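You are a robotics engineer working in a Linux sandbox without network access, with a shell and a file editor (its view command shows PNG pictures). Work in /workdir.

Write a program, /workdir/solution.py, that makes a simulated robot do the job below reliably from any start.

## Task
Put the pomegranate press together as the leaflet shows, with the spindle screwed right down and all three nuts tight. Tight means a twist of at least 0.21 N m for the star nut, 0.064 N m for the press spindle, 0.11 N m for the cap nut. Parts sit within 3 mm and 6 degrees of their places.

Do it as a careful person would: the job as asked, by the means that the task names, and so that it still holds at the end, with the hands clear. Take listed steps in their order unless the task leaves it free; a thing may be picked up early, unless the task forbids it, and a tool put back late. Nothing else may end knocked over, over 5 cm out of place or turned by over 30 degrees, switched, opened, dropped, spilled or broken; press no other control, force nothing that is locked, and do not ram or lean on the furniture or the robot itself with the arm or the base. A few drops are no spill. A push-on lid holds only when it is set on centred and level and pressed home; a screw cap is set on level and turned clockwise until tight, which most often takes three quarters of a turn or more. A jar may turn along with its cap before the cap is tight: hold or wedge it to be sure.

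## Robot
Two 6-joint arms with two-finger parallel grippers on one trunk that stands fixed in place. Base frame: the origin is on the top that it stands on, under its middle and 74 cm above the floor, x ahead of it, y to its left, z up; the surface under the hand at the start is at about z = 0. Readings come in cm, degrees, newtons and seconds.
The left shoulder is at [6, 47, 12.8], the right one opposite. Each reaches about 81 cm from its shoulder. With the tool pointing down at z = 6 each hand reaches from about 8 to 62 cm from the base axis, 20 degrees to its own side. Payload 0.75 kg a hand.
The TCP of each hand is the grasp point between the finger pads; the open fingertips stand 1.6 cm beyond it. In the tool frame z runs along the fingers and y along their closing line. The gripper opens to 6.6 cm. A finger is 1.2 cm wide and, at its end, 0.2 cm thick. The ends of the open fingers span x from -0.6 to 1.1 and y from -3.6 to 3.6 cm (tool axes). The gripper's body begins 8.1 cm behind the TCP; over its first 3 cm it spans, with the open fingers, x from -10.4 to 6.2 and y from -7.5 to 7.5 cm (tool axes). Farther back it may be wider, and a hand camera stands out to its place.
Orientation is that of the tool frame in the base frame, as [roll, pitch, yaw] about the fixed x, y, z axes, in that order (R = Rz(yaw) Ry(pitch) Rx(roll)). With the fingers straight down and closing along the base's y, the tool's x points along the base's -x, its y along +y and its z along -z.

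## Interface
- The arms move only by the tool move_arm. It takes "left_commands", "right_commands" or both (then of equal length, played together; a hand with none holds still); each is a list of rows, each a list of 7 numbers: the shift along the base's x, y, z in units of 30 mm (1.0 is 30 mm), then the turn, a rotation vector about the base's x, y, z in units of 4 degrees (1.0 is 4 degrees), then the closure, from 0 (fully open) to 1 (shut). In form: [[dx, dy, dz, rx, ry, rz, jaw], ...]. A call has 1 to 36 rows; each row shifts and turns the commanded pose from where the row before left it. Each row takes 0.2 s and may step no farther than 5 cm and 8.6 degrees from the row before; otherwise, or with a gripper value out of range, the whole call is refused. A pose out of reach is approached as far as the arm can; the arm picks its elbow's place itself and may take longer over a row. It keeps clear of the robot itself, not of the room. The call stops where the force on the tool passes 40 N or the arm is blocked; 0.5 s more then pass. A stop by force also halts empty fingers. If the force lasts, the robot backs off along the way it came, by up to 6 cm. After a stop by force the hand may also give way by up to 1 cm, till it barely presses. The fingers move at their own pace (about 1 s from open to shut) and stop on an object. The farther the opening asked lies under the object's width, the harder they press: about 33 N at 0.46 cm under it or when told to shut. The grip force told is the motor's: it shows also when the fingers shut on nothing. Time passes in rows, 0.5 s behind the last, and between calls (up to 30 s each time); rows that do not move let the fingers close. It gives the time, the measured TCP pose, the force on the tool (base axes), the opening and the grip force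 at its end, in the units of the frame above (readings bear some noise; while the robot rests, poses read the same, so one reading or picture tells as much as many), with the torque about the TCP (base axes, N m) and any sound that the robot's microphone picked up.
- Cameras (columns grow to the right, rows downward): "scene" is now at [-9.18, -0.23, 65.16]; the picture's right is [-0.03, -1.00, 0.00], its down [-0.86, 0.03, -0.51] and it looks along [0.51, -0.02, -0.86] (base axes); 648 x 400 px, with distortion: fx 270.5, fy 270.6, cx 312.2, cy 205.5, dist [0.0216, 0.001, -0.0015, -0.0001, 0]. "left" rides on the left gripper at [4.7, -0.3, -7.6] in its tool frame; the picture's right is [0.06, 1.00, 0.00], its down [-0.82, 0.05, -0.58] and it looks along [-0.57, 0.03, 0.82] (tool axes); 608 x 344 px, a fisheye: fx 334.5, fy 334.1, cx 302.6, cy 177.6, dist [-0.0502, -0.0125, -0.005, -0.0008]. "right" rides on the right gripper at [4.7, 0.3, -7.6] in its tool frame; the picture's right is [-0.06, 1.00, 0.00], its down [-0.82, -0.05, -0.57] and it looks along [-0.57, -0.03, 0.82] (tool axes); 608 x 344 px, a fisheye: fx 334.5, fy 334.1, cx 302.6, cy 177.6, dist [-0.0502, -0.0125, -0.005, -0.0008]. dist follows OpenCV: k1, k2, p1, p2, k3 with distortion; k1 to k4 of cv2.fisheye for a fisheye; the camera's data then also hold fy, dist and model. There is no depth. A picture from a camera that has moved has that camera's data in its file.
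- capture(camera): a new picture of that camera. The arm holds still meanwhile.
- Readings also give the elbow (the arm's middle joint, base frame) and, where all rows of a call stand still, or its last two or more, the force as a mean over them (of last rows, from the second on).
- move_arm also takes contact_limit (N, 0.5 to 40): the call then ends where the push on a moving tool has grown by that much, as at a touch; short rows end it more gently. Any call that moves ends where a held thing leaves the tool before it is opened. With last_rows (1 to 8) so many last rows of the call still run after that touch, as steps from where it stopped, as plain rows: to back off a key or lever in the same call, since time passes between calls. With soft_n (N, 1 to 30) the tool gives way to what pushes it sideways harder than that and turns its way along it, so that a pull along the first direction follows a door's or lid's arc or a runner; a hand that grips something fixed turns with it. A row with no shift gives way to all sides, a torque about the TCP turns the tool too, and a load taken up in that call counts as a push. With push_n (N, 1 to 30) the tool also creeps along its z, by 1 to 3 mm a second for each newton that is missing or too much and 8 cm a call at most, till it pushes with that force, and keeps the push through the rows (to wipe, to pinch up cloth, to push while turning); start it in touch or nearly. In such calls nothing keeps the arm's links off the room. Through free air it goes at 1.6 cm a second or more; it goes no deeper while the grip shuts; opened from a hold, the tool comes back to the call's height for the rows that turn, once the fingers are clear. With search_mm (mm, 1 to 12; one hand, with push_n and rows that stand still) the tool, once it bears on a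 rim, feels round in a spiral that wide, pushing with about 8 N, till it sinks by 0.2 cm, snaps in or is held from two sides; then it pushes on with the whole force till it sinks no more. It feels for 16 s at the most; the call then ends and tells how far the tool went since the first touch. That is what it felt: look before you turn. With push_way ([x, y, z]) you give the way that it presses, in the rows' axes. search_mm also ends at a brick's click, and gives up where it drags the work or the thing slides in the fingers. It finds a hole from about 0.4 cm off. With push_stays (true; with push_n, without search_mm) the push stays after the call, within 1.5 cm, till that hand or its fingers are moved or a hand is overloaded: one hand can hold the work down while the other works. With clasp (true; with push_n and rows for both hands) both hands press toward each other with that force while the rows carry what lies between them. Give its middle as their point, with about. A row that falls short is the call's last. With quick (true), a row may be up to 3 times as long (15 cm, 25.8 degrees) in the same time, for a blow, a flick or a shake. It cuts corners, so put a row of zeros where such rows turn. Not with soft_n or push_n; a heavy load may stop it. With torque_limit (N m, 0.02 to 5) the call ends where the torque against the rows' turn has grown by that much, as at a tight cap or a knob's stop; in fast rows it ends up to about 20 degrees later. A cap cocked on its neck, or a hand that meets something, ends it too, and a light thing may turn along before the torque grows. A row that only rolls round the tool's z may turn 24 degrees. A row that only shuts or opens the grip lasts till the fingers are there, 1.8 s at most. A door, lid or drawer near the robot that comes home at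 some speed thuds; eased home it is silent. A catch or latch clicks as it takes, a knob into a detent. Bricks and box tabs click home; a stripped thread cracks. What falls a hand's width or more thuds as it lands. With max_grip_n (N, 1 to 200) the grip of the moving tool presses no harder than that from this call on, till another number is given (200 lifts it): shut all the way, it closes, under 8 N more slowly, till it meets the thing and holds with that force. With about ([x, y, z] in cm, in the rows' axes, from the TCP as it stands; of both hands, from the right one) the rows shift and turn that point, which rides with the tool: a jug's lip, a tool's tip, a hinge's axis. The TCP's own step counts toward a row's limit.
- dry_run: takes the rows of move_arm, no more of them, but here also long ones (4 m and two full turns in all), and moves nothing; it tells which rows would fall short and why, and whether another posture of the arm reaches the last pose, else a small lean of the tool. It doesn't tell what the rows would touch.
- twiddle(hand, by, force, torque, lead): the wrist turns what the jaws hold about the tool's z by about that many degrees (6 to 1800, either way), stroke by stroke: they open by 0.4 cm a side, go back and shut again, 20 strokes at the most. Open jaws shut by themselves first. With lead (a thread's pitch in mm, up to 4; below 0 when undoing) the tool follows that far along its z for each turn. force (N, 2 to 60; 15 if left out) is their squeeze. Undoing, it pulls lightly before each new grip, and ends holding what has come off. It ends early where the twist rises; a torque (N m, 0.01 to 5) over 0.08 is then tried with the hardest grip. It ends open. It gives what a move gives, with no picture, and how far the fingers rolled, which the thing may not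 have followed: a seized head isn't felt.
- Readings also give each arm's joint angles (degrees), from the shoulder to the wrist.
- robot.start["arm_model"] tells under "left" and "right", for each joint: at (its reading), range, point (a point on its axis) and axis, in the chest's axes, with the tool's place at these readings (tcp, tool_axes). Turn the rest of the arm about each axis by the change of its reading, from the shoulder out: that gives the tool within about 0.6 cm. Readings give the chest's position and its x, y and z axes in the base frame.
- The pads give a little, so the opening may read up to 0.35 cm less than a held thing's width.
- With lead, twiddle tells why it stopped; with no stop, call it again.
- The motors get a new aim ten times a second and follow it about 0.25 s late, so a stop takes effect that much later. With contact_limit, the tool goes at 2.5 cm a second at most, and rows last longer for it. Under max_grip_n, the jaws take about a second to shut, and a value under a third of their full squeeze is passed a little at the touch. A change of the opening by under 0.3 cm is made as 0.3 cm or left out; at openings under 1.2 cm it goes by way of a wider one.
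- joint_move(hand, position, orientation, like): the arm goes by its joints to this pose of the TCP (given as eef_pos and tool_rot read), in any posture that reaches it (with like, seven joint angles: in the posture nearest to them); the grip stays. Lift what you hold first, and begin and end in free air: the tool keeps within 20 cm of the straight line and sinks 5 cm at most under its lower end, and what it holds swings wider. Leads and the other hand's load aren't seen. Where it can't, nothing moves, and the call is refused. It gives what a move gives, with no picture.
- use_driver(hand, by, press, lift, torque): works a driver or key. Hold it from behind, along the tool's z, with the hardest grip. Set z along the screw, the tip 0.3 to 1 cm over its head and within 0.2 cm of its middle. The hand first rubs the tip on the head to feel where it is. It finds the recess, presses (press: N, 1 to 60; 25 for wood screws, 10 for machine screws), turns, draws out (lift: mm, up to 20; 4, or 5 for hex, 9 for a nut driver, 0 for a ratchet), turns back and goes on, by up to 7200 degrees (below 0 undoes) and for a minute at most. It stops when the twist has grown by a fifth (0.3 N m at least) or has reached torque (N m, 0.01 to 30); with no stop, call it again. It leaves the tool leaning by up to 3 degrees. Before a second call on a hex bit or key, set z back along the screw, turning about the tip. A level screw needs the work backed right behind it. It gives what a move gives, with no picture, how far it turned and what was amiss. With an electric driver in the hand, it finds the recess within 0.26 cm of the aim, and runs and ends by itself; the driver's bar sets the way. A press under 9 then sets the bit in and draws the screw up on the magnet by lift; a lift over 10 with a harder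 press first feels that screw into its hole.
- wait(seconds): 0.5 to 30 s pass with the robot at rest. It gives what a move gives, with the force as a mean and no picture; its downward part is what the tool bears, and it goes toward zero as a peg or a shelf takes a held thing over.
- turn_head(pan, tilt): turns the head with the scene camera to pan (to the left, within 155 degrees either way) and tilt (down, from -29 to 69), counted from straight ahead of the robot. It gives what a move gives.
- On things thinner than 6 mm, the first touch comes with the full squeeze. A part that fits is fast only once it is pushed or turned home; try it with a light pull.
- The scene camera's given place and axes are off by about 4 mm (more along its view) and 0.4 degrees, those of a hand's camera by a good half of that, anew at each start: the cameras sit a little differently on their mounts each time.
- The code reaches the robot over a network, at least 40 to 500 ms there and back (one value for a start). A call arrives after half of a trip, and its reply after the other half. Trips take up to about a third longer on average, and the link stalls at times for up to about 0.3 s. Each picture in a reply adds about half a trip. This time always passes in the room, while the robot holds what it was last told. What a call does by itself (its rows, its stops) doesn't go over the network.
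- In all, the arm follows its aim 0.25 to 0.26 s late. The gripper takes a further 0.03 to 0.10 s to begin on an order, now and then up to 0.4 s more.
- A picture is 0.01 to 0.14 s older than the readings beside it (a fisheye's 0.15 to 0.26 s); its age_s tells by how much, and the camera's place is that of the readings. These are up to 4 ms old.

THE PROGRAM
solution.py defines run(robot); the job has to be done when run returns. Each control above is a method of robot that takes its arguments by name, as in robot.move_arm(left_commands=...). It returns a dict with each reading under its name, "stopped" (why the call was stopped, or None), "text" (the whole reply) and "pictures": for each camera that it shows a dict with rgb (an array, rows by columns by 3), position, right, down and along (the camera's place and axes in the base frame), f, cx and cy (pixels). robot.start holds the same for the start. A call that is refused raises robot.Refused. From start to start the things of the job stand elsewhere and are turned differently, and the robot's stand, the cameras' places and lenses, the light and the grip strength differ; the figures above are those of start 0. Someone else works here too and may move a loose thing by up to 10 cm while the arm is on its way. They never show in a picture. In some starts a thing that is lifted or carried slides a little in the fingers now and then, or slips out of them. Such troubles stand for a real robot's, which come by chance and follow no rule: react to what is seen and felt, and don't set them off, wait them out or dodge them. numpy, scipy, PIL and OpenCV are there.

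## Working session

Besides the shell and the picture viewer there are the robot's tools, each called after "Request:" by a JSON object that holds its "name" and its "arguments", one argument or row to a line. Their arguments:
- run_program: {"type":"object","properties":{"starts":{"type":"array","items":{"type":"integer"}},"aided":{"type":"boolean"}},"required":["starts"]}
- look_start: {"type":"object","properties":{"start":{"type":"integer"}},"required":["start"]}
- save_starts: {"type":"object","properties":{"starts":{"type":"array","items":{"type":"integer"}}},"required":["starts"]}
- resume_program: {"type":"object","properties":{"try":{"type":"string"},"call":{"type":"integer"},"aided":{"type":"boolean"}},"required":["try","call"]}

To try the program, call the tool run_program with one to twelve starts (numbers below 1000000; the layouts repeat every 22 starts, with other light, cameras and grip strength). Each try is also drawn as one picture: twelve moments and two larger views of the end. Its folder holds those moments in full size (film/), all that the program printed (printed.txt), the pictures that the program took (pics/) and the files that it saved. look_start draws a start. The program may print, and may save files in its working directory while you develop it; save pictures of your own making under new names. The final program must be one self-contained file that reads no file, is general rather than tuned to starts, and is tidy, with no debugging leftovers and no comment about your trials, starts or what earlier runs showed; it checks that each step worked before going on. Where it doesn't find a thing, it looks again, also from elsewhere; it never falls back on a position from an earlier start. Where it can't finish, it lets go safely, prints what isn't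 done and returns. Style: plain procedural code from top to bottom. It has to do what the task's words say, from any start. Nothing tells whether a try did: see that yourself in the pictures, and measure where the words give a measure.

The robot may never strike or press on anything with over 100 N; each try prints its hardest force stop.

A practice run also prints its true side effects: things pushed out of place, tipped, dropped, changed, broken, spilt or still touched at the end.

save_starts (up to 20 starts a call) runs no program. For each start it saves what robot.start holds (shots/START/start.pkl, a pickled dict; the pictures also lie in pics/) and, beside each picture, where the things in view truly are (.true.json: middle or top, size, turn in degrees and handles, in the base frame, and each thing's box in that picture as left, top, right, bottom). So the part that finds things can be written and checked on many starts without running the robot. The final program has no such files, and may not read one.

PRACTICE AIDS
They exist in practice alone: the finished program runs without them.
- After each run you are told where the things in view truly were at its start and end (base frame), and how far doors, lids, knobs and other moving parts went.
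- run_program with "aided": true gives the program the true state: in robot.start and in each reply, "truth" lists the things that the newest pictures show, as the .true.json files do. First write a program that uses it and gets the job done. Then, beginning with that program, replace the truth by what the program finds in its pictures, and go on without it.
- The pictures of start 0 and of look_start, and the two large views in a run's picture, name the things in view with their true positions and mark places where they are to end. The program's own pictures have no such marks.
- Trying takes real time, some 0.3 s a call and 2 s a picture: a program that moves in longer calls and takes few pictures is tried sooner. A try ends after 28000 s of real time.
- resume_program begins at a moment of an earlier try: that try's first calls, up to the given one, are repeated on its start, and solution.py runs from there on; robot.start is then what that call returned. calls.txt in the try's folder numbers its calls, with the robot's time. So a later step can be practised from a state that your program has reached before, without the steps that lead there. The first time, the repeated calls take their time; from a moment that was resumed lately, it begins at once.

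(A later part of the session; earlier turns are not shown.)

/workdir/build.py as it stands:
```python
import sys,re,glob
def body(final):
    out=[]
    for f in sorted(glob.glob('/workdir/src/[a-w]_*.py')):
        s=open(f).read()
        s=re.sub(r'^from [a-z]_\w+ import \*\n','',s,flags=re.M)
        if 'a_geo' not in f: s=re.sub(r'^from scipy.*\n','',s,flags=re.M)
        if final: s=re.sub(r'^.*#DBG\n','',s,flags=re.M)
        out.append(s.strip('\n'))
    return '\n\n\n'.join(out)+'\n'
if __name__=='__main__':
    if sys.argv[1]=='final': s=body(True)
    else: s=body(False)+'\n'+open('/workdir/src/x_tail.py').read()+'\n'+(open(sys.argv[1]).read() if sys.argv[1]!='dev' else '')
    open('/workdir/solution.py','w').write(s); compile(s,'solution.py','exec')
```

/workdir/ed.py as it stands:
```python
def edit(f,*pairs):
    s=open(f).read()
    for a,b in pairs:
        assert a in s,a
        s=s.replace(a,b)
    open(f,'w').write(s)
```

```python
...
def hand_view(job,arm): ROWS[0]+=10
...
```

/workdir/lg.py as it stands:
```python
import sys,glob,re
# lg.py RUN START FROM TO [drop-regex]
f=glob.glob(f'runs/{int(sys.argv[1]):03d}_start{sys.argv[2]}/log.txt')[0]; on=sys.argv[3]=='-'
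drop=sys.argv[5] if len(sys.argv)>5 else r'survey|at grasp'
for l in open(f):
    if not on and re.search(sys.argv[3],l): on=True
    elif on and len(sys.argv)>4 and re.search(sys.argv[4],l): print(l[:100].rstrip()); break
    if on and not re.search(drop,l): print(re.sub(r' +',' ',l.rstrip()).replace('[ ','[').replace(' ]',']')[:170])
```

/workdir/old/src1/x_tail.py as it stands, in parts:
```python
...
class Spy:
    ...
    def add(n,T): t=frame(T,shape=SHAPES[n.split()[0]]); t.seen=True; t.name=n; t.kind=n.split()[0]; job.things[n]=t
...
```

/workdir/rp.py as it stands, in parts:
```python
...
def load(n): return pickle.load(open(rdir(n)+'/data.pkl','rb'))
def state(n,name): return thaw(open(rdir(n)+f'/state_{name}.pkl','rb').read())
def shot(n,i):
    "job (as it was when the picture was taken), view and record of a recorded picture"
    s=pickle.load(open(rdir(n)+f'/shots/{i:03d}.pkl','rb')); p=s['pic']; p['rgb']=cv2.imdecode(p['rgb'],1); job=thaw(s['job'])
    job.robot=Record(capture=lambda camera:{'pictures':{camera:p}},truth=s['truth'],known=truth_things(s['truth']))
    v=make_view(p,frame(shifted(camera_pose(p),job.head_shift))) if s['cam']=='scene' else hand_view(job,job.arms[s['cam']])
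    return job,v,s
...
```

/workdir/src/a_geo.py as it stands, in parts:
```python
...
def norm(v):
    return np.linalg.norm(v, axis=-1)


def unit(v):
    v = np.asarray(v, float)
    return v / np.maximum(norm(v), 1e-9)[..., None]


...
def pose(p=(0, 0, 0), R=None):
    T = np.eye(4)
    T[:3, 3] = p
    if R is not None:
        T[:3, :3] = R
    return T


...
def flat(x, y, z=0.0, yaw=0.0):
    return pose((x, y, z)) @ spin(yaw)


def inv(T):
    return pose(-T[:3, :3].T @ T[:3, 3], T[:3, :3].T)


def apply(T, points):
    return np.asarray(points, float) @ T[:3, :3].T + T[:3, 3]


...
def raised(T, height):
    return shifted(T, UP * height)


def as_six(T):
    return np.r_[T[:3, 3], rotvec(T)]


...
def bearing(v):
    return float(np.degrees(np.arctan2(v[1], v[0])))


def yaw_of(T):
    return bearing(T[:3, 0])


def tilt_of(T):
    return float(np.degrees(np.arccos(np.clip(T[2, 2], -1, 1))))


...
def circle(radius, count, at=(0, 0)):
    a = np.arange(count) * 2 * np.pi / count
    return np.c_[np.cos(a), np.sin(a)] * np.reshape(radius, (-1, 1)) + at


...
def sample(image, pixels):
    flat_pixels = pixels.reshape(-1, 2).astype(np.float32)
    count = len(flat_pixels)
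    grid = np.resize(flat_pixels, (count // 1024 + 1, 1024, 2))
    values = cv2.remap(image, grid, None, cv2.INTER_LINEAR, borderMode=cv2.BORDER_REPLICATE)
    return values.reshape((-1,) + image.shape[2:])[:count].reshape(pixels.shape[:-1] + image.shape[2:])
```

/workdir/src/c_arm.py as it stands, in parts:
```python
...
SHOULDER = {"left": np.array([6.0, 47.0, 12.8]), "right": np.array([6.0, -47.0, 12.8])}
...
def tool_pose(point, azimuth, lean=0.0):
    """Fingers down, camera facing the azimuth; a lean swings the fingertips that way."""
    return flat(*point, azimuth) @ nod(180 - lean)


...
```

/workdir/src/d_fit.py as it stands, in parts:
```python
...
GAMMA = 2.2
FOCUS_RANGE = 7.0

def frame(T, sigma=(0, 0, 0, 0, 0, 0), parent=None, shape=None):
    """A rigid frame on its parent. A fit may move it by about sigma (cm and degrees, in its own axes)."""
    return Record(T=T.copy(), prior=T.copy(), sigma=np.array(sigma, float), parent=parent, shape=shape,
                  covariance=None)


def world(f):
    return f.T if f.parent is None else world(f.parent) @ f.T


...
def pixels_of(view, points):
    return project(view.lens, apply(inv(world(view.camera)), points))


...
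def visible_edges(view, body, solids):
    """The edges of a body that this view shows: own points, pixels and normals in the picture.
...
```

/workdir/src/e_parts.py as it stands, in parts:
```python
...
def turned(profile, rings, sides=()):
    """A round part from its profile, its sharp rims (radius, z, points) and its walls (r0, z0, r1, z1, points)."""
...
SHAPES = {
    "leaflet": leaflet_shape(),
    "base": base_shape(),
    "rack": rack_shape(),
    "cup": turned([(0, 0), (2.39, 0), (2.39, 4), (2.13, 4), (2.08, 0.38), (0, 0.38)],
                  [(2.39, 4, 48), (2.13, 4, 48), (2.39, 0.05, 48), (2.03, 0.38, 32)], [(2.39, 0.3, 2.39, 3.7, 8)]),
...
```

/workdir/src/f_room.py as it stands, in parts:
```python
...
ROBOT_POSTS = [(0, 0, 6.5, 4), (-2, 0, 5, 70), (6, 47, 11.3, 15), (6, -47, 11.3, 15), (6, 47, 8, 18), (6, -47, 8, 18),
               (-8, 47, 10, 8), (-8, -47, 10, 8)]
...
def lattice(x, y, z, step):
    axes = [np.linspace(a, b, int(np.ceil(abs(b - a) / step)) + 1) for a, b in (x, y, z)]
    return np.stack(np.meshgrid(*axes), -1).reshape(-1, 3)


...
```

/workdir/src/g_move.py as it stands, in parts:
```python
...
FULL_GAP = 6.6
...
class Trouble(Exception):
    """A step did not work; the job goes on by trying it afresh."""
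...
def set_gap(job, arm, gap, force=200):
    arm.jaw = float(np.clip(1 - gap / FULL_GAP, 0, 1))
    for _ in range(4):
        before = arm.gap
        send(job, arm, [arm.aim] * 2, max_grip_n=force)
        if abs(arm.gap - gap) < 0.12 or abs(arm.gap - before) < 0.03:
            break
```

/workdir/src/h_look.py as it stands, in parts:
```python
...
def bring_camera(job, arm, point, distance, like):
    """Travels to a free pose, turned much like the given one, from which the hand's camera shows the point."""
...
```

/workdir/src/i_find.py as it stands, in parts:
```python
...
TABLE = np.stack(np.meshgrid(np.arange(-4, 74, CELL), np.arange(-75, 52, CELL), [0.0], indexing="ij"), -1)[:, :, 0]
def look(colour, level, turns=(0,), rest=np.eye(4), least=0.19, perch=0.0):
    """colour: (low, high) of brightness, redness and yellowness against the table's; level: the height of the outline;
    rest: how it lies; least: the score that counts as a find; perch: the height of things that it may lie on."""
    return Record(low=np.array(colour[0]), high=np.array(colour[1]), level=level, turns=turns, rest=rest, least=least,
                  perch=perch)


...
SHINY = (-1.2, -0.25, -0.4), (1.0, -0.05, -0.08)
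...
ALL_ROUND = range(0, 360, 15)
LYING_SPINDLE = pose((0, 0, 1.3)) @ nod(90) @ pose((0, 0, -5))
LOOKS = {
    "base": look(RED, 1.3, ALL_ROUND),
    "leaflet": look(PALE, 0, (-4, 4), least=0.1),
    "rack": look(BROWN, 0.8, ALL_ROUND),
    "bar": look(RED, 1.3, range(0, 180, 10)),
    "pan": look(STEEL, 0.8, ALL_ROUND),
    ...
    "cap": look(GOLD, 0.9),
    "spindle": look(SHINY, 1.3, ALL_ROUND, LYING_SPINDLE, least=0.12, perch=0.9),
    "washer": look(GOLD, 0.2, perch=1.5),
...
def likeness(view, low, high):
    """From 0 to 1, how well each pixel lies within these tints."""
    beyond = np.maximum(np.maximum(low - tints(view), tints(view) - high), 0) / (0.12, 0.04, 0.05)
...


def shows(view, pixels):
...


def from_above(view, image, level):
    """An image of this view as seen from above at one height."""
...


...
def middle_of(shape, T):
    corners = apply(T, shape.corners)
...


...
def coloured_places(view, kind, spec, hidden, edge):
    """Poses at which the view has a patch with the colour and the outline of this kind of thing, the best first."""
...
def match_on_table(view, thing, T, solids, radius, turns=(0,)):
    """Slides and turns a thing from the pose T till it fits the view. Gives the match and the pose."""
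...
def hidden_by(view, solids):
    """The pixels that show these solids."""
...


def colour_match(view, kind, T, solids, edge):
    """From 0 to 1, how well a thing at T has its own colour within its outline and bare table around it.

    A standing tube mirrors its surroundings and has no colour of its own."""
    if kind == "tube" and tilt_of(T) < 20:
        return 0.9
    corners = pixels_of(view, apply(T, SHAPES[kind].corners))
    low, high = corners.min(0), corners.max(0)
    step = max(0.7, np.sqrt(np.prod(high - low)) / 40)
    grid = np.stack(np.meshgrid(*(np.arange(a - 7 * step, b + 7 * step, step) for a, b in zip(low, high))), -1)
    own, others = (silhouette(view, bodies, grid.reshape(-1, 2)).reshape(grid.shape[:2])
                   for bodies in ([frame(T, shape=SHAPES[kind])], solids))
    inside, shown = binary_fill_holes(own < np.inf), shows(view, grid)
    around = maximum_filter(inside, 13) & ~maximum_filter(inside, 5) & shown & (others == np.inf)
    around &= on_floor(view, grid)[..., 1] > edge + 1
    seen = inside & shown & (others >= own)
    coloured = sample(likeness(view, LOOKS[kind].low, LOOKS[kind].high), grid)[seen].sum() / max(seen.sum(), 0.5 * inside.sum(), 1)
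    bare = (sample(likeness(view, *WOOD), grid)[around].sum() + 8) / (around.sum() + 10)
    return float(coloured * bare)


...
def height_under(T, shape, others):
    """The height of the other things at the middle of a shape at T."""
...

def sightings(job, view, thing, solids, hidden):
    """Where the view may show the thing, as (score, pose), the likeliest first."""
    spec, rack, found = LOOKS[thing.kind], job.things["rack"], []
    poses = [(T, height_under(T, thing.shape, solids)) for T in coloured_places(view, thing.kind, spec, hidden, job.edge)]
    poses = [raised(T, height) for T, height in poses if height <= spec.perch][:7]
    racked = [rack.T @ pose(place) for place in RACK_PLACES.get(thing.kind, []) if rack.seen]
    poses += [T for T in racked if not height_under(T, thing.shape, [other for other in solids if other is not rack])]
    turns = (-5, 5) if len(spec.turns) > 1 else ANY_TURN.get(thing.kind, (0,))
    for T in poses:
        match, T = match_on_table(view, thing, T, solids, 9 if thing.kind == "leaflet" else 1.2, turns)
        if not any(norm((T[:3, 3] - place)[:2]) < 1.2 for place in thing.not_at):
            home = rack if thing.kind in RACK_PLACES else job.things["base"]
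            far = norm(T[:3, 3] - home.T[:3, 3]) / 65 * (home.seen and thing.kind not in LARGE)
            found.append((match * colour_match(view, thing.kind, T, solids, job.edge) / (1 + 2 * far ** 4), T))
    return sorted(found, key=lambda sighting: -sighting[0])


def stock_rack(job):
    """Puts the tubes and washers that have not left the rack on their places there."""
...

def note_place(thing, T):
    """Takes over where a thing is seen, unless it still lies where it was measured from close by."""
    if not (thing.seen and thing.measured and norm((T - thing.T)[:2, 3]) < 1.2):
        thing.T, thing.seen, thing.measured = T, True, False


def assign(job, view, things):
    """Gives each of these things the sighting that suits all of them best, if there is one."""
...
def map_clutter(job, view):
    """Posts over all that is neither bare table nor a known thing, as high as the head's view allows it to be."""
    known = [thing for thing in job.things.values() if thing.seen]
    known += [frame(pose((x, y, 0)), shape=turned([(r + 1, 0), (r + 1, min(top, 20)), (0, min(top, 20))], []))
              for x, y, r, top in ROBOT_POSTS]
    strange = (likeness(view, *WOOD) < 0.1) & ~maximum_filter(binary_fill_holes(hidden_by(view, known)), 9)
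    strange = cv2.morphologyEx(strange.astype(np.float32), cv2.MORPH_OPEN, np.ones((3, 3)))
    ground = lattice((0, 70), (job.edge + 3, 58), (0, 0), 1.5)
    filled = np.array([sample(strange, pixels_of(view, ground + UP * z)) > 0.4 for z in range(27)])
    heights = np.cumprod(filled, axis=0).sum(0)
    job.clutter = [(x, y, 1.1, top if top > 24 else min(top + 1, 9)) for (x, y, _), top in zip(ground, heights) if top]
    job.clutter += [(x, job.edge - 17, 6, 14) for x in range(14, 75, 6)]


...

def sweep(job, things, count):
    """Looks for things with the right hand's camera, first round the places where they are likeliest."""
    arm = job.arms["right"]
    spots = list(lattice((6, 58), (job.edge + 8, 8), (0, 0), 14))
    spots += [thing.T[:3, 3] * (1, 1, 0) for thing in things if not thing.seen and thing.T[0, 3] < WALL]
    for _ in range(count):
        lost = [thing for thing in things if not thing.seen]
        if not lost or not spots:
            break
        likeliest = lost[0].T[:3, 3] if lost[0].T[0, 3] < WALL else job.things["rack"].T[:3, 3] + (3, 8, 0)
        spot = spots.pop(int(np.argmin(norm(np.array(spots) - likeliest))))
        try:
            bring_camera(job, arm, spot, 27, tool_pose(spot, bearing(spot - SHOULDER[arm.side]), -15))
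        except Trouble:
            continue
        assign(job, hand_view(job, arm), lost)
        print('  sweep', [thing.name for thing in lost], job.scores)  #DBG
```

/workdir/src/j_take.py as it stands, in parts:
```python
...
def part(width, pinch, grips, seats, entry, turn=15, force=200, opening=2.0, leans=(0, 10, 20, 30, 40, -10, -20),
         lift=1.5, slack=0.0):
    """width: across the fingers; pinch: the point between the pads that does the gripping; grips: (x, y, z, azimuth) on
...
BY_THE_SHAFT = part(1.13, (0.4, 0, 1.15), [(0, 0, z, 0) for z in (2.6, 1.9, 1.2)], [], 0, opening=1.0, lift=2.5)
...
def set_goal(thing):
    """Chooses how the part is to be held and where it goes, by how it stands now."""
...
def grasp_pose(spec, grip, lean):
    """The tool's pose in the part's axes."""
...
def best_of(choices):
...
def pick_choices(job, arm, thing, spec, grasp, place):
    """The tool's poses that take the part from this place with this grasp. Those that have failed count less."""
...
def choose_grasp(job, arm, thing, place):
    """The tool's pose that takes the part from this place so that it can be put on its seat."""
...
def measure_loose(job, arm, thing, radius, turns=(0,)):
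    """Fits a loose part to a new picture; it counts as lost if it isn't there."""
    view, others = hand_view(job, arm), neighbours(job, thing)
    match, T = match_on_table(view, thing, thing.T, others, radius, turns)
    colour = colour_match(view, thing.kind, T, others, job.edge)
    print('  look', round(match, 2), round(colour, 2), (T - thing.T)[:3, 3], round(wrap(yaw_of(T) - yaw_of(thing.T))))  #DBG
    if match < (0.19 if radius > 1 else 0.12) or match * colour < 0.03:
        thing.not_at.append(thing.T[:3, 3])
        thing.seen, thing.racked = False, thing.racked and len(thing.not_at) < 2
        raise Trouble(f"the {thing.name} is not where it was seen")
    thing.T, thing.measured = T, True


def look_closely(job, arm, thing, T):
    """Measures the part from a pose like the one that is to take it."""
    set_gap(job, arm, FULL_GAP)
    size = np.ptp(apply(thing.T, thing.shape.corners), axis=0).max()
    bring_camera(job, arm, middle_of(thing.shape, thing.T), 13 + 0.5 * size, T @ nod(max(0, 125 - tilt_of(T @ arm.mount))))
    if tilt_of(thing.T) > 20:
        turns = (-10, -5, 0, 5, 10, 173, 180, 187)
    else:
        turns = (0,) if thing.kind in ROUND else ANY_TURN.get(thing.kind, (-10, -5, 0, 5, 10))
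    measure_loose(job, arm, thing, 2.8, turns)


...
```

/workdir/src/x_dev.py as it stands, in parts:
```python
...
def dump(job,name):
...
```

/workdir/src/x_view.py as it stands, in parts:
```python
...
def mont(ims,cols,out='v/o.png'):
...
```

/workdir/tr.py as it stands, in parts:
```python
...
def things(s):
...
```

```bash
cd /workdir && python - <<'E'
from ed import edit
edit('src/i_find.py',
('''def sightings(job, view, thing, solids, hidden):
    """Where the view may show the thing, as (score, pose), the likeliest first."""
    spec, rack, found = LOOKS[thing.kind], job.things["rack"], []
    poses = [(T, height_under(T, thing.shape, solids)) for T in coloured_places(view, thing.kind, spec, hidden, job.edge)]
    poses = [raised(T, height) for T, height in poses if height <= spec.perch][:7]
''','''def round_axis(radius, heights, angles=(0,)):
    """Places along an axis, across it and toward the eye."""
    return [(z, radius * np.sin(angle), radius * np.cos(angle)) for z in heights for angle in angles]


FLUTES = round_axis(1.3, np.linspace(-0.75, 0.7, 4), np.linspace(-0.75, 0.75, 6))
BESIDE_FLUTES = round_axis(1.3, (-1.35, 1.35), (-0.75, -0.55, 0.55, 0.75)) + round_axis(1.75, (-0.6, 0.5), (-1.57, 1.57))
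SHAFT = round_axis(0.5, np.linspace(-4.65, -1.25, 9), (-0.4, 0.4))
BESIDE_SHAFT = round_axis(0.95, np.linspace(-4.5, -1.7, 4), (-1.57, 1.57)) + round_axis(0, (-5.5, -5.7, -5.9))
HEAD, BEYOND_HEAD = round_axis(0.25, (1.4, 1.9, 2.5, 2.9)), round_axis(0.3, (3.7, 4.1, 4.5))


def grain(view):
    """Each pixel's squared slopes in brightness (xx, xy, yy), and how much it looks like bright steel."""
    if not hasattr(view, "grain"):
        gx, gy = (cv2.Sobel(np.log(view.rgb.mean(-1) + 20), -1, dx, 1 - dx) / 8 for dx in (1, 0))
        view.grain = np.dstack([cv2.GaussianBlur(np.dstack([gx * gx, gx * gy, gy * gy]), (0, 0), 1.3), likeness(view, *SHINY)])
    return view.grain


def spindle_scores(view, places):
    """How well the view shows a lying spindle with its collar at each x, y, z and heading.

    It mirrors the table, so its outline is faint; but its collar is fluted, and its thread ribbed and grey."""
    axis = np.c_[np.cos(np.radians(places[:, 3])), np.sin(np.radians(places[:, 3])), np.zeros(len(places))]
    across = unit(np.cross(axis, world(view.camera)[:3, 3] - places[:, :3]))

    def shown(probes, fluted=False):
        points = places[:, None, :3] + np.array(probes) @ np.stack([axis, across, np.cross(across, axis)], 1)
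        pixels = pixels_of(view, points)
        dx, dy = np.moveaxis(unit(pixels_of(view, points + 0.05 * axis[:, None]) - pixels), -1, 0)
        xx, xy, yy, grey = np.moveaxis(sample(grain(view), pixels), -1, 0)
        along = np.maximum(xx * dx ** 2 + 2 * xy * dx * dy + yy * dy ** 2, 0)
        along, athwart = np.sqrt(along), np.sqrt(np.maximum(xx + yy - along, 0))
        stripes = np.maximum(athwart - along if fluted else along - athwart / 2, 0) ** 2
        stripes, seen = stripes / (stripes + 0.0009), shows(view, pixels)
        return ((stripes if fluted else 0.6 * stripes + 0.4 * grey) * seen).sum(1) / np.maximum(seen.sum(1), 0.7 * len(probes))

    collar = shown(FLUTES, True) - 0.8 * shown(BESIDE_FLUTES, True)
    ends = shown(SHAFT) - 0.8 * shown(BESIDE_SHAFT) + 0.4 * (shown(HEAD) - shown(BEYOND_HEAD))
    return np.sqrt(np.maximum(collar, 0) * np.maximum(ends, 0))


def spot_spindle(job, view, spots):
    """The best score and pose for a spindle that lies with its collar near one of these spots, maybe on the rack."""
    rack = job.things["rack"]
    on_rack = np.all(np.abs(apply(inv(rack.T), spots)[:, :2] + (0.5, 0)) < (12.5, 3.5), axis=1) & rack.seen
    places = np.c_[spots[:, :2], 1.3 + 0.78 * on_rack, np.zeros(len(spots))][:, None] + np.outer(ALL_ROUND, (0, 0, 0, 1))
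    near = np.array(list(itertools.product((-1, 0, 1), (-1, 0, 1), (0,), range(-32, 33, 16))))
    for step, keep in ((0.25, 12), (0.12, 4), (0.06, 1), (0, 1)):
        places = places.reshape(-1, 4)
        scores = np.concatenate([spindle_scores(view, some) for some in np.array_split(places, len(places) // 8000 + 1)])
        places = places[np.argsort(-scores)[:keep], None] + near * step
    x, y, z, heading = places[0, 0]
    return float(scores.max()), flat(x, y, z - 1.3, heading) @ LYING_SPINDLE


def lying_spindle(job, view, thing, hidden):
    """Looks for the lying spindle wherever the view has strong stripes that belong to nothing else."""
    busy = np.where(hidden_by(view, hidden), 0, cv2.GaussianBlur(grain(view)[..., 0] + grain(view)[..., 2], (0, 0), 2))
    busy = from_above(view, busy, 1.7)[::2, ::2]
    spots = TABLE[::2, ::2].reshape(-1, 3)[np.argsort(-busy.ravel())[:2000]]
    keep = (spots[:, 1] > job.edge) & np.all([norm(spots[:, :2] - place[:2]) > 2.5 for place in thing.not_at], axis=0)
    return spot_spindle(job, view, spots[keep]) if keep.any() else (0.0, thing.T)


def sightings(job, view, thing, solids, hidden):
    """Where the view may show the thing, as (score, pose), the likeliest first."""
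    spec, rack, found, poses = LOOKS[thing.kind], job.things["rack"], [], []
    if thing.kind == "spindle":
        score, T = lying_spindle(job, view, thing, [other for other in solids if other is not rack])
        found += [(score / 3, T)] * (score > 0.45)
    else:
        poses = [(T, height_under(T, thing.shape, solids)) for T in coloured_places(view, thing.kind, spec, hidden, job.edge)]
        poses = [raised(T, height) for T, height in poses if height <= spec.perch][:7]
'''),
('''"spindle": look(SHINY, 1.3, ALL_ROUND, LYING_SPINDLE, least=0.12, perch=0.9),''','''"spindle": look(SHINY, 1.3, rest=LYING_SPINDLE, least=0.12),'''),
('''def note_place''','''def note_place'''))
edit('src/d_fit.py',('FOCUS_RANGE = 7.0','FOCUS_RANGE = 5.5'))
E
cat > sp5.py <<'E'
exec(open('rp.py').read())
I,N=pickle.load(open('v/spshots.pkl','rb')); half=int(sys.argv[1]); R=[]
import time
for r in ([r for r in I if r[6]<50 and 18<r[4]<36]+N[::2])[half::2]:
    job,v,s=shot(r[:2],r[2]); th=job.things['spindle']; th.not_at=[]
    solids=[o for o in job.things.values() if o.seen and o is not th and o.kind!='rack']
    t=time.time(); m,T=lying_spindle(job,v,th,solids); t=time.time()-t
    e=norm((apply(T,(0,0,4.1))-r[3])[:2]) if len(r)>3 else -1
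    R.append((*r[:3],m,e,t,*apply(T,(0,0,5)),r[4] if len(r)>3 else 0,r[6] if len(r)>3 else 0))
pickle.dump(R,open(f'v/sp{half}.pkl','wb'))
E
export OMP_NUM_THREADS=1; time (python sp5.py 0 & python sp5.py 1; wait); python - <<'E'
import pickle,numpy as np
np.set_printoptions(precision=2,suppress=True,linewidth=200)
R=np.array(sorted(pickle.load(open('v/sp0.pkl','rb'))+pickle.load(open('v/sp1.pkl','rb'))))
neg=R[R[:,4]<0]; good=R[(R[:,4]>=0)&(R[:,4]<1.3)]; bad=R[R[:,4]>=1.3]
print('time',R[:,5].mean()); 
for n,a in (('neg',neg),('good',good),('bad',bad)): print(n,len(a),np.percentile(a[:,3],[0,10,25,50,75,90,100]))
print(bad); print(neg[neg[:,3]>.42])
E
```

```text
time 0.8019351736078122
neg 116 [0.33 0.4  0.44 0.5  0.55 0.59 0.72]
good 62 [0.49 0.57 0.62 0.68 0.75 0.83 0.91]
bad 25 [0.44 0.49 0.52 0.56 0.62 0.69 0.84]
[[ 21.    66.    11.     0.49   2.18   0.84  44.95 -36.     2.08  26.62  23.13]
 [ 21.    66.    83.     0.84   1.31   0.8   45.14 -39.85   2.08  20.08  40.26]
 [ 21.    68.    11.     0.53   1.43   0.85  48.07 -46.2    1.3   27.21  25.46]
 [ 21.    68.    53.     0.53   1.39   0.9   48.08 -45.79   1.3   26.15  34.7 ]
 [ 21.    68.    59.     0.49  29.37   0.84  65.83 -70.49   1.3   25.13  39.53]
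 [ 21.    73.    93.     0.59  19.97   0.88  53.23 -54.43   1.3   34.18  44.61]
 [ 21.    75.    62.     0.68   1.53   0.89  50.29 -40.02   1.3   35.17  48.78]
 [ 21.    75.    69.     0.54   2.81   0.89  50.6  -43.61   1.3   18.92  38.97]
 [ 21.    81.   138.     0.51   2.12   0.98  12.99 -12.31   1.3   28.4   30.37]
 [ 23.    88.    11.     0.44   1.79   0.85  45.68 -36.25   2.08  26.92  23.95]
 [ 23.    88.   100.     0.73   1.77   0.72  45.26 -40.39   2.08  18.9   47.53]
 [ 23.    89.    69.     0.44  27.25   0.79  24.51 -49.86   1.3   29.15  49.96]
 [ 23.    89.    80.     0.56   3.64   0.85  47.85 -45.91   2.08  27.74  48.75]
 [ 23.    95.    72.     0.49  51.5    0.61   8.41 -55.68   1.3   22.59  42.9 ]
 [ 23.   101.   148.     0.55  48.24   0.85   0.26   3.13   1.3   35.37  39.98]
 [ 23.   104.    81.     0.69   1.74   0.88  53.85 -30.     1.3   32.42  46.87]
 [ 23.   106.    74.     0.52  22.22   0.6   38.79 -36.06   1.3   26.19  48.43]
 [ 23.   106.    75.     0.52  44.04   0.43  21.14 -14.4    1.3   24.71  44.75]
 [ 23.   106.   123.     0.59  20.45   0.82  70.53 -50.53   1.3   28.39  38.65]
 [ 23.   106.   145.     0.63  20.76   0.79  70.59 -50.83   1.3   28.47  38.52]
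 [ 23.   106.   167.     0.62  20.25   0.78  69.51 -50.81   1.3   28.44  38.24]
 [ 23.   106.   189.     0.62  20.02   0.84  69.45 -50.59   1.3   28.52  38.37]
 [ 23.   106.   211.     0.64  20.73   0.76  70.65 -50.75   1.3   28.59  38.29]
 [ 23.   106.   233.     0.6   20.62   0.83  70.63 -50.65   1.3   28.24  38.17]
 [ 23.   106.   255.     0.62  20.55   0.77  70.34 -50.69   1.3   28.39  38.25]]
[[ 20.   10.   89.  ...   1.3   0.    0. ]
 [ 20.   10.   93.  ...   1.3   0.    0. ]
 [ 20.   17.  125.  ...   1.3   0.    0. ]
 ...
 [ 23.  109.  198.  ...   1.3   0.    0. ]
 [ 23.  109.  202.  ...   1.3   0.    0. ]
 [ 23.  109.  205.  ...   1.3   0.    0. ]]
real	1m22.776s
user	2m35.759s
sys	0m7.574s
```

```bash
cd /workdir && cat > sp6.py <<'E'
exec(open('rp.py').read())
R=np.array(sorted(pickle.load(open('v/sp0.pkl','rb'))+pickle.load(open('v/sp1.pkl','rb'))))
a=R[(R[:,4]<0)|(R[:,4]>5)]; a=a[np.argsort(-a[:,3])]; ims=[]; seen=set()
for r in a:
    key=(r[1],round(r[6]/4),round(r[7]/4))
    if key in seen: continue
    seen.add(key)
    job,v,s=shot((int(r[0]),int(r[1])),int(r[2])); th=job.things['spindle']; th.not_at=[]
    m,T=lying_spindle(job,v,th,[o for o in job.things.values() if o.seen and o is not th and o.kind!='rack'])
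    c=apply(T,(0,0,4.1)); d=norm(c-world(v.camera)[:3,3]); sc=max(d/14,1)
    im=cv2.resize((255*(v.rgb[:,:,::-1]/255.)**.75).astype(np.uint8),None,fx=sc,fy=sc,interpolation=cv2.INTER_CUBIC)
    e=visible_edges(v,frame(T,shape=SHAPES['spindle']),[frame(T,shape=SHAPES['spindle'])])
    for p in (e.pixels+.5)*sc-.5: cv2.circle(im,tuple(np.round(p*16).astype(int)),16,(0,255,0),-1,cv2.LINE_AA,4)
    x,y=np.clip(pixels_of(v,c)*sc,(130,130),v.lens.size*sc-(131,131)).astype(int)
    im=im[y-130:y+130,x-130:x+130][::-1,::-1].copy(); cv2.putText(im,f'{r[:3].astype(int)} {d:.0f} {m:.2f}',(4,16),0,.5,(0,0,255),1); ims.append(im)
    if len(ims)==18: break
mont(ims,6,'v/o.png')
E
python sp6.py
```

```text
(no output)
```

View /workdir/v/o.png

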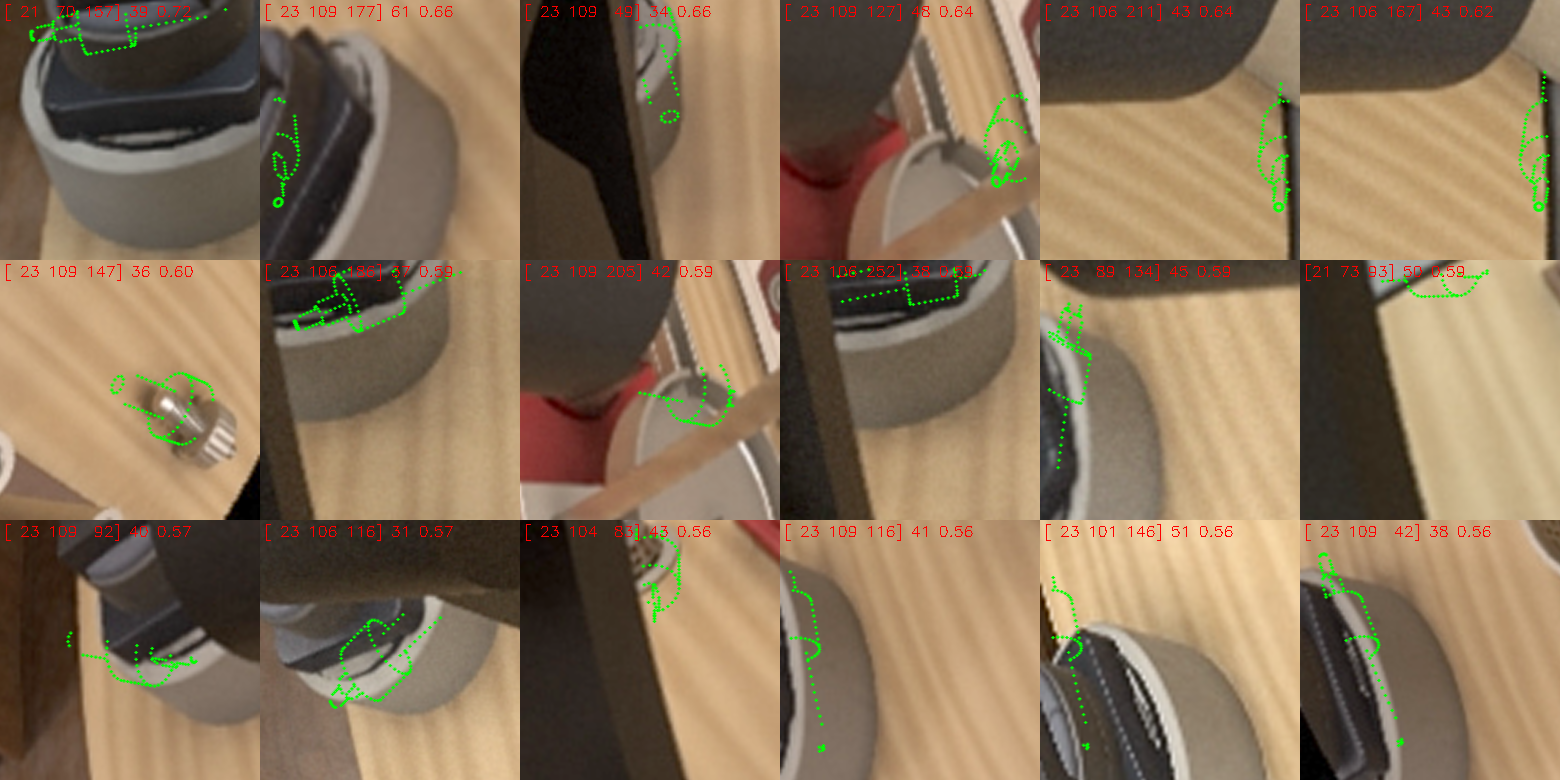

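```bash
cd /workdir && python - <<'E'
from ed import edit
import re
s=open('src/i_find.py').read()
a=s.index('def lying_spindle'); b=s.index('def sightings')
s=s[:a]+'''def lying_spindle(job, view, thing, solids):
    """Looks for the lying spindle wherever the table right under the camera is in plain view."""
    spots, eye = TABLE[::2, ::2].reshape(-1, 3), world(view.camera)[:3, 3]
    keep = (spots[:, 1] > job.edge) & (norm(spots - eye) < min(38, 1.35 * eye[2]))
    for x, y, radius, *_ in ROBOT_POSTS + [(*place[:2], 1.5) for place in thing.not_at]:
        keep &= norm(spots[:, :2] - (x, y)) > radius + 1
    pixels = pixels_of(view, spots[keep, None] + np.c_[circle(1.6, 6), np.full(6, 1.7)])
    plain = shows(view, pixels) & (sample(hidden_by(view, solids + robot_solids()).astype(np.float32), pixels) < 0.5)
    return spot_spindle(job, view, spots[keep][plain.all(1)]) if plain.all(1).any() else (0.0, thing.T)


'''+s[b:]
open('src/i_find.py','w').write(s)
edit('src/i_find.py',('''    known = [thing for thing in job.things.values() if thing.seen]
    known += [frame(pose((x, y, 0)), shape=turned([(r + 1, 0), (r + 1, min(top, 20)), (0, min(top, 20))], []))
              for x, y, r, top in ROBOT_POSTS]
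''','''    known = [thing for thing in job.things.values() if thing.seen] + robot_solids()
'''),('''def colour_match(''','''def robot_solids():
    return [frame(pose((x, y, 0)), shape=turned([(r + 1, 0), (r + 1, min(top, 20)), (0, min(top, 20))], []))
            for x, y, r, top in ROBOT_POSTS]


def colour_match('''))
E
cat > sp7.py <<'E'
import pickle,numpy as np
np.set_printoptions(precision=2,suppress=True,linewidth=200)
R=np.array(sorted(pickle.load(open('v/sp0.pkl','rb'))+pickle.load(open('v/sp1.pkl','rb'))))
neg=R[R[:,4]<0]; good=R[(R[:,4]>=0)&(R[:,4]<2.5)]; bad=R[R[:,4]>=2.5]
print('time',R[:,5].mean()); 
for n,a in (('neg',neg),('good',good),('bad',bad)): print(n,len(a),np.percentile(a[:,3],[0,10,25,50,75,90,100]))
print(bad[bad[:,10]<40])
E
export OMP_NUM_THREADS=1; time (python sp5.py 0 & python sp5.py 1; wait); python sp7.py; python sp6.py
```

```text
time 0.46976428431243145
neg 116 [0.   0.14 0.17 0.29 0.38 0.42 0.51]
good 74 [0.35 0.44 0.55 0.65 0.73 0.83 0.91]
bad 13 [0.19 0.25 0.36 0.38 0.43 0.52 0.54]
[[ 21.    75.    69.     0.54   2.81   0.32  50.6  -43.61   1.3   18.92  38.97]
 [ 23.   101.   148.     0.43  22.46   0.68  45.07 -35.21   2.08  35.37  39.98]
 [ 23.   106.   167.     0.36   2.6    0.39  57.86 -32.21   1.3   28.44  38.24]]
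real	0m49.334s
user	1m32.512s
sys	0m2.326s
```

View /workdir/v/o.png

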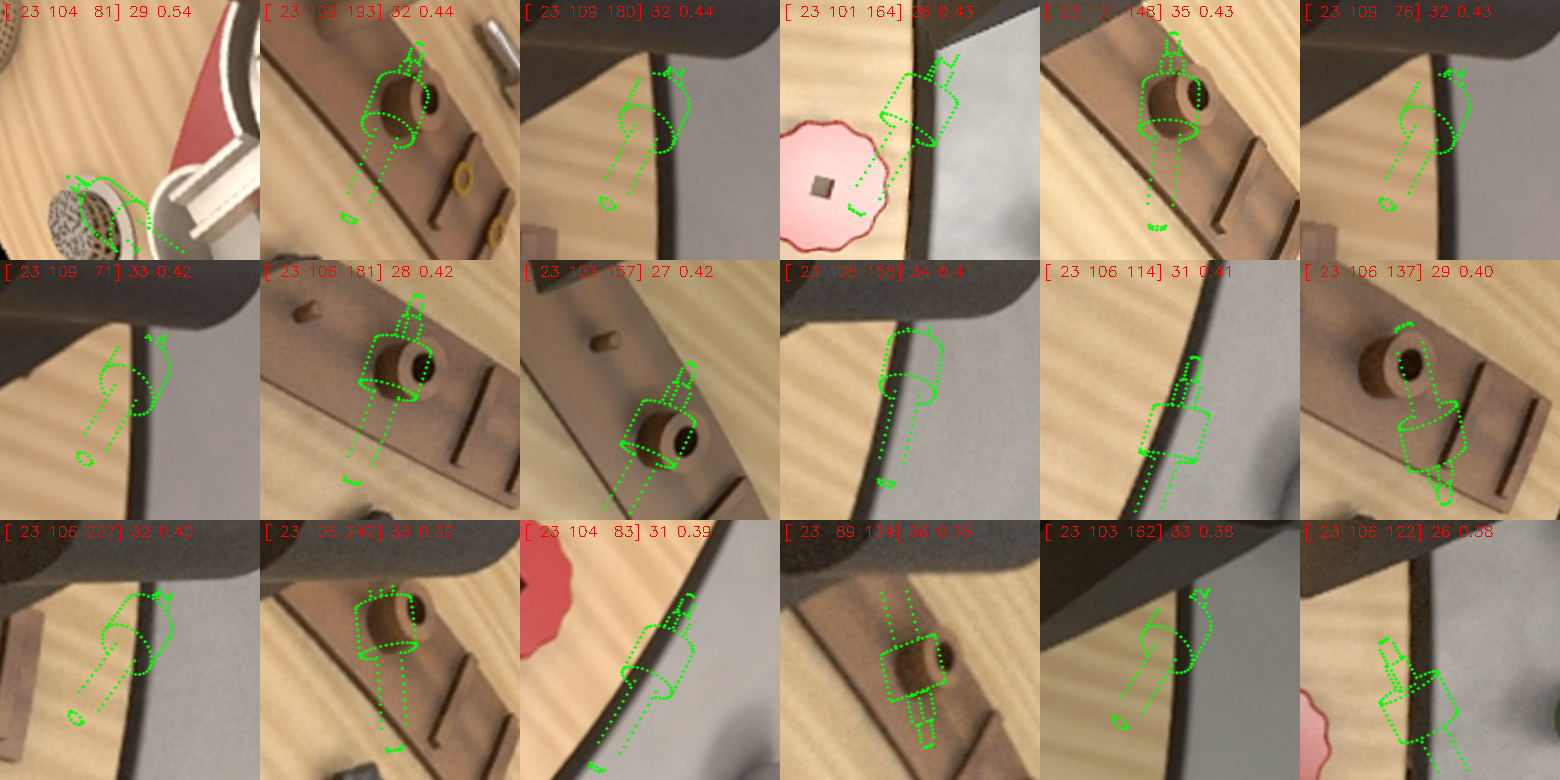

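```bash
cd /workdir && python - <<'E'
from ed import edit
edit('src/i_find.py',
('''    rack = job.things["rack"]
    on_rack = np.all(np.abs(apply(inv(rack.T), spots)[:, :2] + (0.5, 0)) < (12.5, 3.5), axis=1) & rack.seen
    places = np.c_[spots[:, :2], 1.3 + 0.78 * on_rack, np.zeros(len(spots))][:, None] + np.outer(ALL_ROUND, (0, 0, 0, 1))
''','''    rack = job.things["rack"]
    places = np.c_[spots, np.zeros(len(spots))][:, None] + np.outer(ALL_ROUND, (0, 0, 0, 1))
'''),
('''        places = places.reshape(-1, 4)
''','''        places = places.reshape(-1, 4)
        on_rack = np.all(np.abs(apply(inv(rack.T), places[:, :3])[:, :2] + (0.5, 0)) < (12.4, 3.4), axis=1) & rack.seen
        places[:, 2] = 1.3 + 0.78 * on_rack
'''),
('(score > 0.45)','(score > 0.46)'),
('''def sweep(job, things, count):''','''def lose_sight(thing):
    thing.not_at.append(middle_of(thing.shape, thing.T))
    thing.seen, thing.racked = False, thing.racked and len(thing.not_at) < 2
    return Trouble(f"the {thing.name} is not where it was seen")


def is_lying_spindle(thing):
    return thing.kind == "spindle" and thing.seen and tilt_of(thing.T) > 45


def measure_spindle(job, arm, thing):
    """Looks straight down on the lying spindle, and on the rack if that is beside it."""
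    rack, middle = job.things["rack"], middle_of(thing.shape, thing.T)
    for distance in (16, 20):
        bring_camera(job, arm, middle, distance, tool_pose(middle, bearing(middle - SHOULDER[arm.side]), 30))
        view = hand_view(job, arm)
        if rack.seen and norm(middle - rack.T[:3, 3]) < 14:
            match, T = match_on_table(view, rack, rack.T, [], 1.5, (-2, 2))
            print('  rack', round(match, 2), as_six(inv(rack.T) @ T))  #DBG
            rack.T = flat(*T[:2, 3], 0, yaw_of(T)) if match > 0.3 else rack.T
            stock_rack(job)
        score, T = spot_spindle(job, view, middle + lattice((-4, 4), (-4, 4), (0, 0), 0.5))
        print('  spindle', round(score, 2), middle_of(thing.shape, T), round(bearing(T[:3, 2])))  #DBG
        if score > 0.6:
            thing.T, thing.measured = T, True
            return
    raise lose_sight(thing)


def sweep(job, things, count):'''),
('''        try:
            bring_camera(job, arm, spot, 27, tool_pose(spot, bearing(spot - SHOULDER[arm.side]), -15))
        except Trouble:
            continue
        assign(job, hand_view(job, arm), lost)
        print('  sweep', [thing.name for thing in lost], job.scores)  #DBG''','''        try:
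            bring_camera(job, arm, spot, 27, tool_pose(spot, bearing(spot - SHOULDER[arm.side]), 15))
            assign(job, hand_view(job, arm), lost)
            print('  sweep', [thing.name for thing in lost], job.scores)  #DBG
            for thing in filter(is_lying_spindle, lost):
                measure_spindle(job, arm, thing)
        except Trouble:
            continue'''),
('''if not any(norm((T[:3, 3] - place)[:2]) < 1.2 for place in thing.not_at):''','''if not any(norm((middle_of(thing.shape, T) - place)[:2]) < 1.2 for place in thing.not_at):'''))
edit('src/j_take.py',('''        thing.not_at.append(thing.T[:3, 3])
        thing.seen, thing.racked = False, thing.racked and len(thing.not_at) < 2
        raise Trouble(f"the {thing.name} is not where it was seen")
''','''        raise lose_sight(thing)
'''),('''    set_gap(job, arm, FULL_GAP)
    size''','''    set_gap(job, arm, FULL_GAP)
    if is_lying_spindle(thing):
        return measure_spindle(job, arm, thing)
    size'''))
E
python - <<'E'
exec(open('/workdir/rp.py').read())
job=state((23,88),'star 2'); arm=job.arms['right']
for lean in (-30,-15,0,15,30): print(lean, tilt_of(tool_pose((0,0,0),0,lean)@arm.mount), (tool_pose((0,0,0),0,lean)@arm.mount)[:3,2:].T)
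E
```

```text
-30 174.7013136859165 [[ 0.09 -0.04 -1.  ]
 [-0.35  0.4   8.42]]
-15 160.00819174545157 [[ 0.34 -0.04 -0.94]
 [-2.52  0.4   8.04]]
0 145.05621179218844 [[ 0.57 -0.04 -0.82]
 [-4.51  0.4   7.12]]
15 130.07763947706346 [[ 0.76 -0.04 -0.64]
 [-6.2   0.4   5.71]]
30 115.09118714031914 [[ 0.9  -0.04 -0.42]
 [-7.47  0.4   3.91]]
```

```bash
cd /workdir && sed -i 's/bearing(middle - SHOULDER\[arm.side\]), 30))/bearing(middle - SHOULDER[arm.side]), -30))/; s/bearing(spot - SHOULDER\[arm.side\]), 15))/bearing(spot - SHOULDER[arm.side]), -15))/; s/if score > 0.6:/if score > 0.53:/' src/i_find.py && python lg.py 23 88 'star 2' 'spindle' | tail -22 | cut -c1-170; cat > q5.py <<'E'
exec(open('/workdir/rp.py').read())
_,v,s=shot((23,88),92)
job=state((23,88),'star 2'); arm=job.arms['right']; th=job.things['spindle']; rack=job.things['rack']
print(as_six(rack.T),middle_of(th.shape,th.T))
m,T=match_on_table(v,rack,rack.T,[],1.5,(-2,2)); print(m,as_six(T)); rack.T=T
sc,th.T=spot_spindle(job,v,middle_of(th.shape,th.T)+lattice((-4,4),(-4,4),(0,0),.5)); print(sc,apply(inv(rack.T)@th.T,[(0,0,0),(0,0,5),(0,0,8.2)]))
set_goal(th); job.clutter=[p for p in job.clutter if norm(p[:2]-middle_of(th.shape,th.T)[:2])>5]
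print(choose_grasp(job,arm,th,th.T)[0])
for spec in (th.spec,BY_THE_SHAFT,part(2.6,(.4,0,1.3),[(0,0,5.,0)],[],0,opening=1.0)):
  for grip in spec.grips:
    print(spec.width,grip,[round(best_of(pick_choices(job,arm,th,spec,grasp_pose(spec,grip,lean),th.T))[0],2) for lean in (90,-90,70,-70,110,-110,45,-45,65,-65)])
E
python q5.py
```

```text
 calibrated right [4.84 1.54 1.09 0.99 1.44 1.98 2.14] [-0.02 0.12 0.19 -2.07 -0.69 -1.67 -0.97 -0.21 -0.32 -0.25 0.27 -0.23]
  sweep ['spindle'] {'spindle': 0.12}
[ 42.52 -35.46   0.03  -0.1   -0.03 -89.73] [ 55.68 -12.02   1.32]
0.4453371284805377 [ 41.72 -35.65  -0.19  -0.21   0.25 -89.88]
0.0 [[-20.38   4.71   1.51]
 [-19.18   9.56   1.54]
 [-18.41  12.67   1.55]]
-9
2.6 (0, 0, 5.0, 0) [-0.23, 0.01, -9.0, -9.0, 1.73, 1.89, -9.0, -9.0, -9.0, -9.0]
1.13 (0, 0, 2.6, 0) [2.92, 2.98, 2.78, 2.28, 2.94, 0.06, -9.0, -9.0, 2.77, 0.13]
1.13 (0, 0, 1.9, 0) [2.99, 2.99, 2.77, 2.85, 2.94, -0.0, -9.0, -9.0, 2.77, 1.95]
1.13 (0, 0, 1.2, 0) [2.99, 2.99, 2.77, 2.85, 2.89, 0.14, 0.9, -9.0, 2.77, 2.54]
2.6 (0, 0, 5.0, 0) [2.82, 2.82, 1.61, 0.34, 2.87, 2.81, -9.0, -9.0, 0.34, 1.4]
```

```bash
cd /workdir && sed -i 's/spot_spindle(job,v,middle_of(th.shape,th.T)+/spot_spindle(job,v,np.array([45,-39.,0])+/' q5.py && python q5.py; cat lg.py; grep -n "spindle" runs/023_start{89,103,98}/log.txt | head -40 | cut -c1-200
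```

```text
[ 42.52 -35.46   0.03  -0.1   -0.03 -89.73] [ 55.68 -12.02   1.32]
0.4453371284805377 [ 41.72 -35.65  -0.19  -0.21   0.25 -89.88]
0.9064694884055892 [[-0.77  4.19  1.52]
 [ 4.23  4.26  1.52]
 [ 7.43  4.31  1.52]]
-9
2.6 (0, 0, 5.0, 0) [0.01, -0.18, -0.04, -0.17, -0.17, -0.24, -0.22, -0.34, -0.04, -0.2]
1.13 (0, 0, 2.6, 0) [2.27, 2.27, 2.09, 2.04, 2.06, 2.11, 1.68, 0.32, 2.05, 0.4]
1.13 (0, 0, 1.9, 0) [2.27, 2.27, 2.09, 2.04, 2.03, 2.08, 1.68, 0.32, 2.05, 0.4]
1.13 (0, 0, 1.2, 0) [2.27, 2.27, 2.09, 2.03, 1.99, 2.04, 1.68, 0.32, 2.05, 0.4]
2.6 (0, 0, 5.0, 0) [0.23, 0.1, 0.33, 0.17, 0.24, 0.3, 0.17, 0.12, 0.36, 0.21]
import sys,glob,re
# lg.py RUN START FROM TO [drop-regex]
f=glob.glob(f'runs/{int(sys.argv[1]):03d}_start{sys.argv[2]}/log.txt')[0]; on=sys.argv[3]=='-'
drop=sys.argv[5] if len(sys.argv)>5 else r'survey|at grasp'
for l in open(f):
    if not on and re.search(sys.argv[3],l): on=True
    elif on and len(sys.argv)>4 and re.search(sys.argv[4],l): print(l[:100].rstrip()); break
    if on and not re.search(drop,l): print(re.sub(r' +',' ',l.rstrip()).replace('[ ','[').replace(' ]',']')[:170])
runs/023_start89/log.txt:1:  survey {'disc': 0.45, 'catcher': 0.61, 'basket': 0.31, 'star 1': 0.38, 'star 2': 0.38, 'cap': 0.39, 'cup': 0.43, 'plunger': 0.43, 'grip': 0.45} ['spindle']
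runs/023_start89/log.txt:3:  sweep ['spindle'] {}
runs/023_start89/log.txt:4:  sweep ['spindle'] {'spindle': 0.19}
runs/023_start89/log.txt:256:Trouble: the spindle is not on its seat.
runs/023_start89/log.txt:257:  survey {'cap': 0.58, 'grip': 0.67} ['spindle']
runs/023_start89/log.txt:258:  sweep ['spindle'] {}
runs/023_start89/log.txt:259:  sweep ['spindle'] {'spindle': 0.32}
runs/023_start89/log.txt:263:Trouble: the spindle is not where it was seen.
runs/023_start89/log.txt:264:  survey {'cap': 0.57, 'grip': 0.67} ['spindle']
runs/023_start89/log.txt:265:  sweep ['spindle'] {'spindle': 0.2}
runs/023_start89/log.txt:298:Trouble: the spindle does not go into its place.
runs/023_start89/log.txt:324:Trouble: the spindle does not go into its place.
runs/023_start89/log.txt:350:Trouble: the spindle does not go into its place.
runs/023_start89/log.txt:376:Trouble: the spindle does not go into its place.
runs/023_start89/log.txt:392:Trouble: the spindle is not on its seat.
runs/023_start89/log.txt:393:  survey {'cap': 0.57, 'grip': 0.67} ['spindle']
runs/023_start89/log.txt:394:  sweep ['spindle'] {}
runs/023_start89/log.txt:395:  sweep ['spindle'] {'spindle': 0.32}
runs/023_start89/log.txt:399:Trouble: the spindle is not where it was seen.
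runs/023_start89/log.txt:400:Not fitted: spindle, grip, cap.
runs/023_start103/log.txt:1:  survey {'disc': 0.52, 'catcher': 0.57, 'grip': 0.3, 'cup': 0.32, 'basket': 0.33, 'cap': 0.35, 'plunger': 0.37, 'star 1': 0.42, 'star 2': 0.42} ['spindle']
runs/023_start103/log.txt:3:  sweep ['spindle'] {'spindle': 0.2}
runs/023_start103/log.txt:289:Trouble: the spindle is not on its seat.
runs/023_start103/log.txt:290:  survey {'cap': 0.33, 'grip': 0.48} ['spindle']
runs/023_start103/log.txt:291:  sweep ['spindle'] {}
runs/023_start103/log.txt:292:  sweep ['spindle'] {'spindle': 0.14}
runs/023_start103/log.txt:297:Trouble: the spindle is not where it was seen.
runs/023_start103/log.txt:298:  survey {'cap': 0.33, 'grip': 0.49} ['spindle']
runs/023_start103/log.txt:299:  sweep ['spindle'] {'spindle': 0.17}
runs/023_start103/log.txt:304:Trouble: the spindle is not where it was seen.
runs/023_start103/log.txt:305:  survey {'cap': 0.33, 'grip': 0.48} ['spindle']
runs/023_start103/log.txt:306:  sweep ['spindle'] {}
runs/023_start103/log.txt:307:  sweep ['spindle'] {}
runs/023_start103/log.txt:308:  sweep ['spindle'] {}
runs/023_start103/log.txt:309:  sweep ['spindle'] {}
runs/023_start103/log.txt:310:  sweep ['spindle'] {}
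runs/023_start103/log.txt:311:  sweep ['spindle'] {}
runs/023_start103/log.txt:312:  sweep ['spindle'] {}
runs/023_start103/log.txt:313:  sweep ['spindle'] {'spindle': 0.33}
runs/023_start103/log.txt:320:Trouble: the fingers did not close on the spindle.
```

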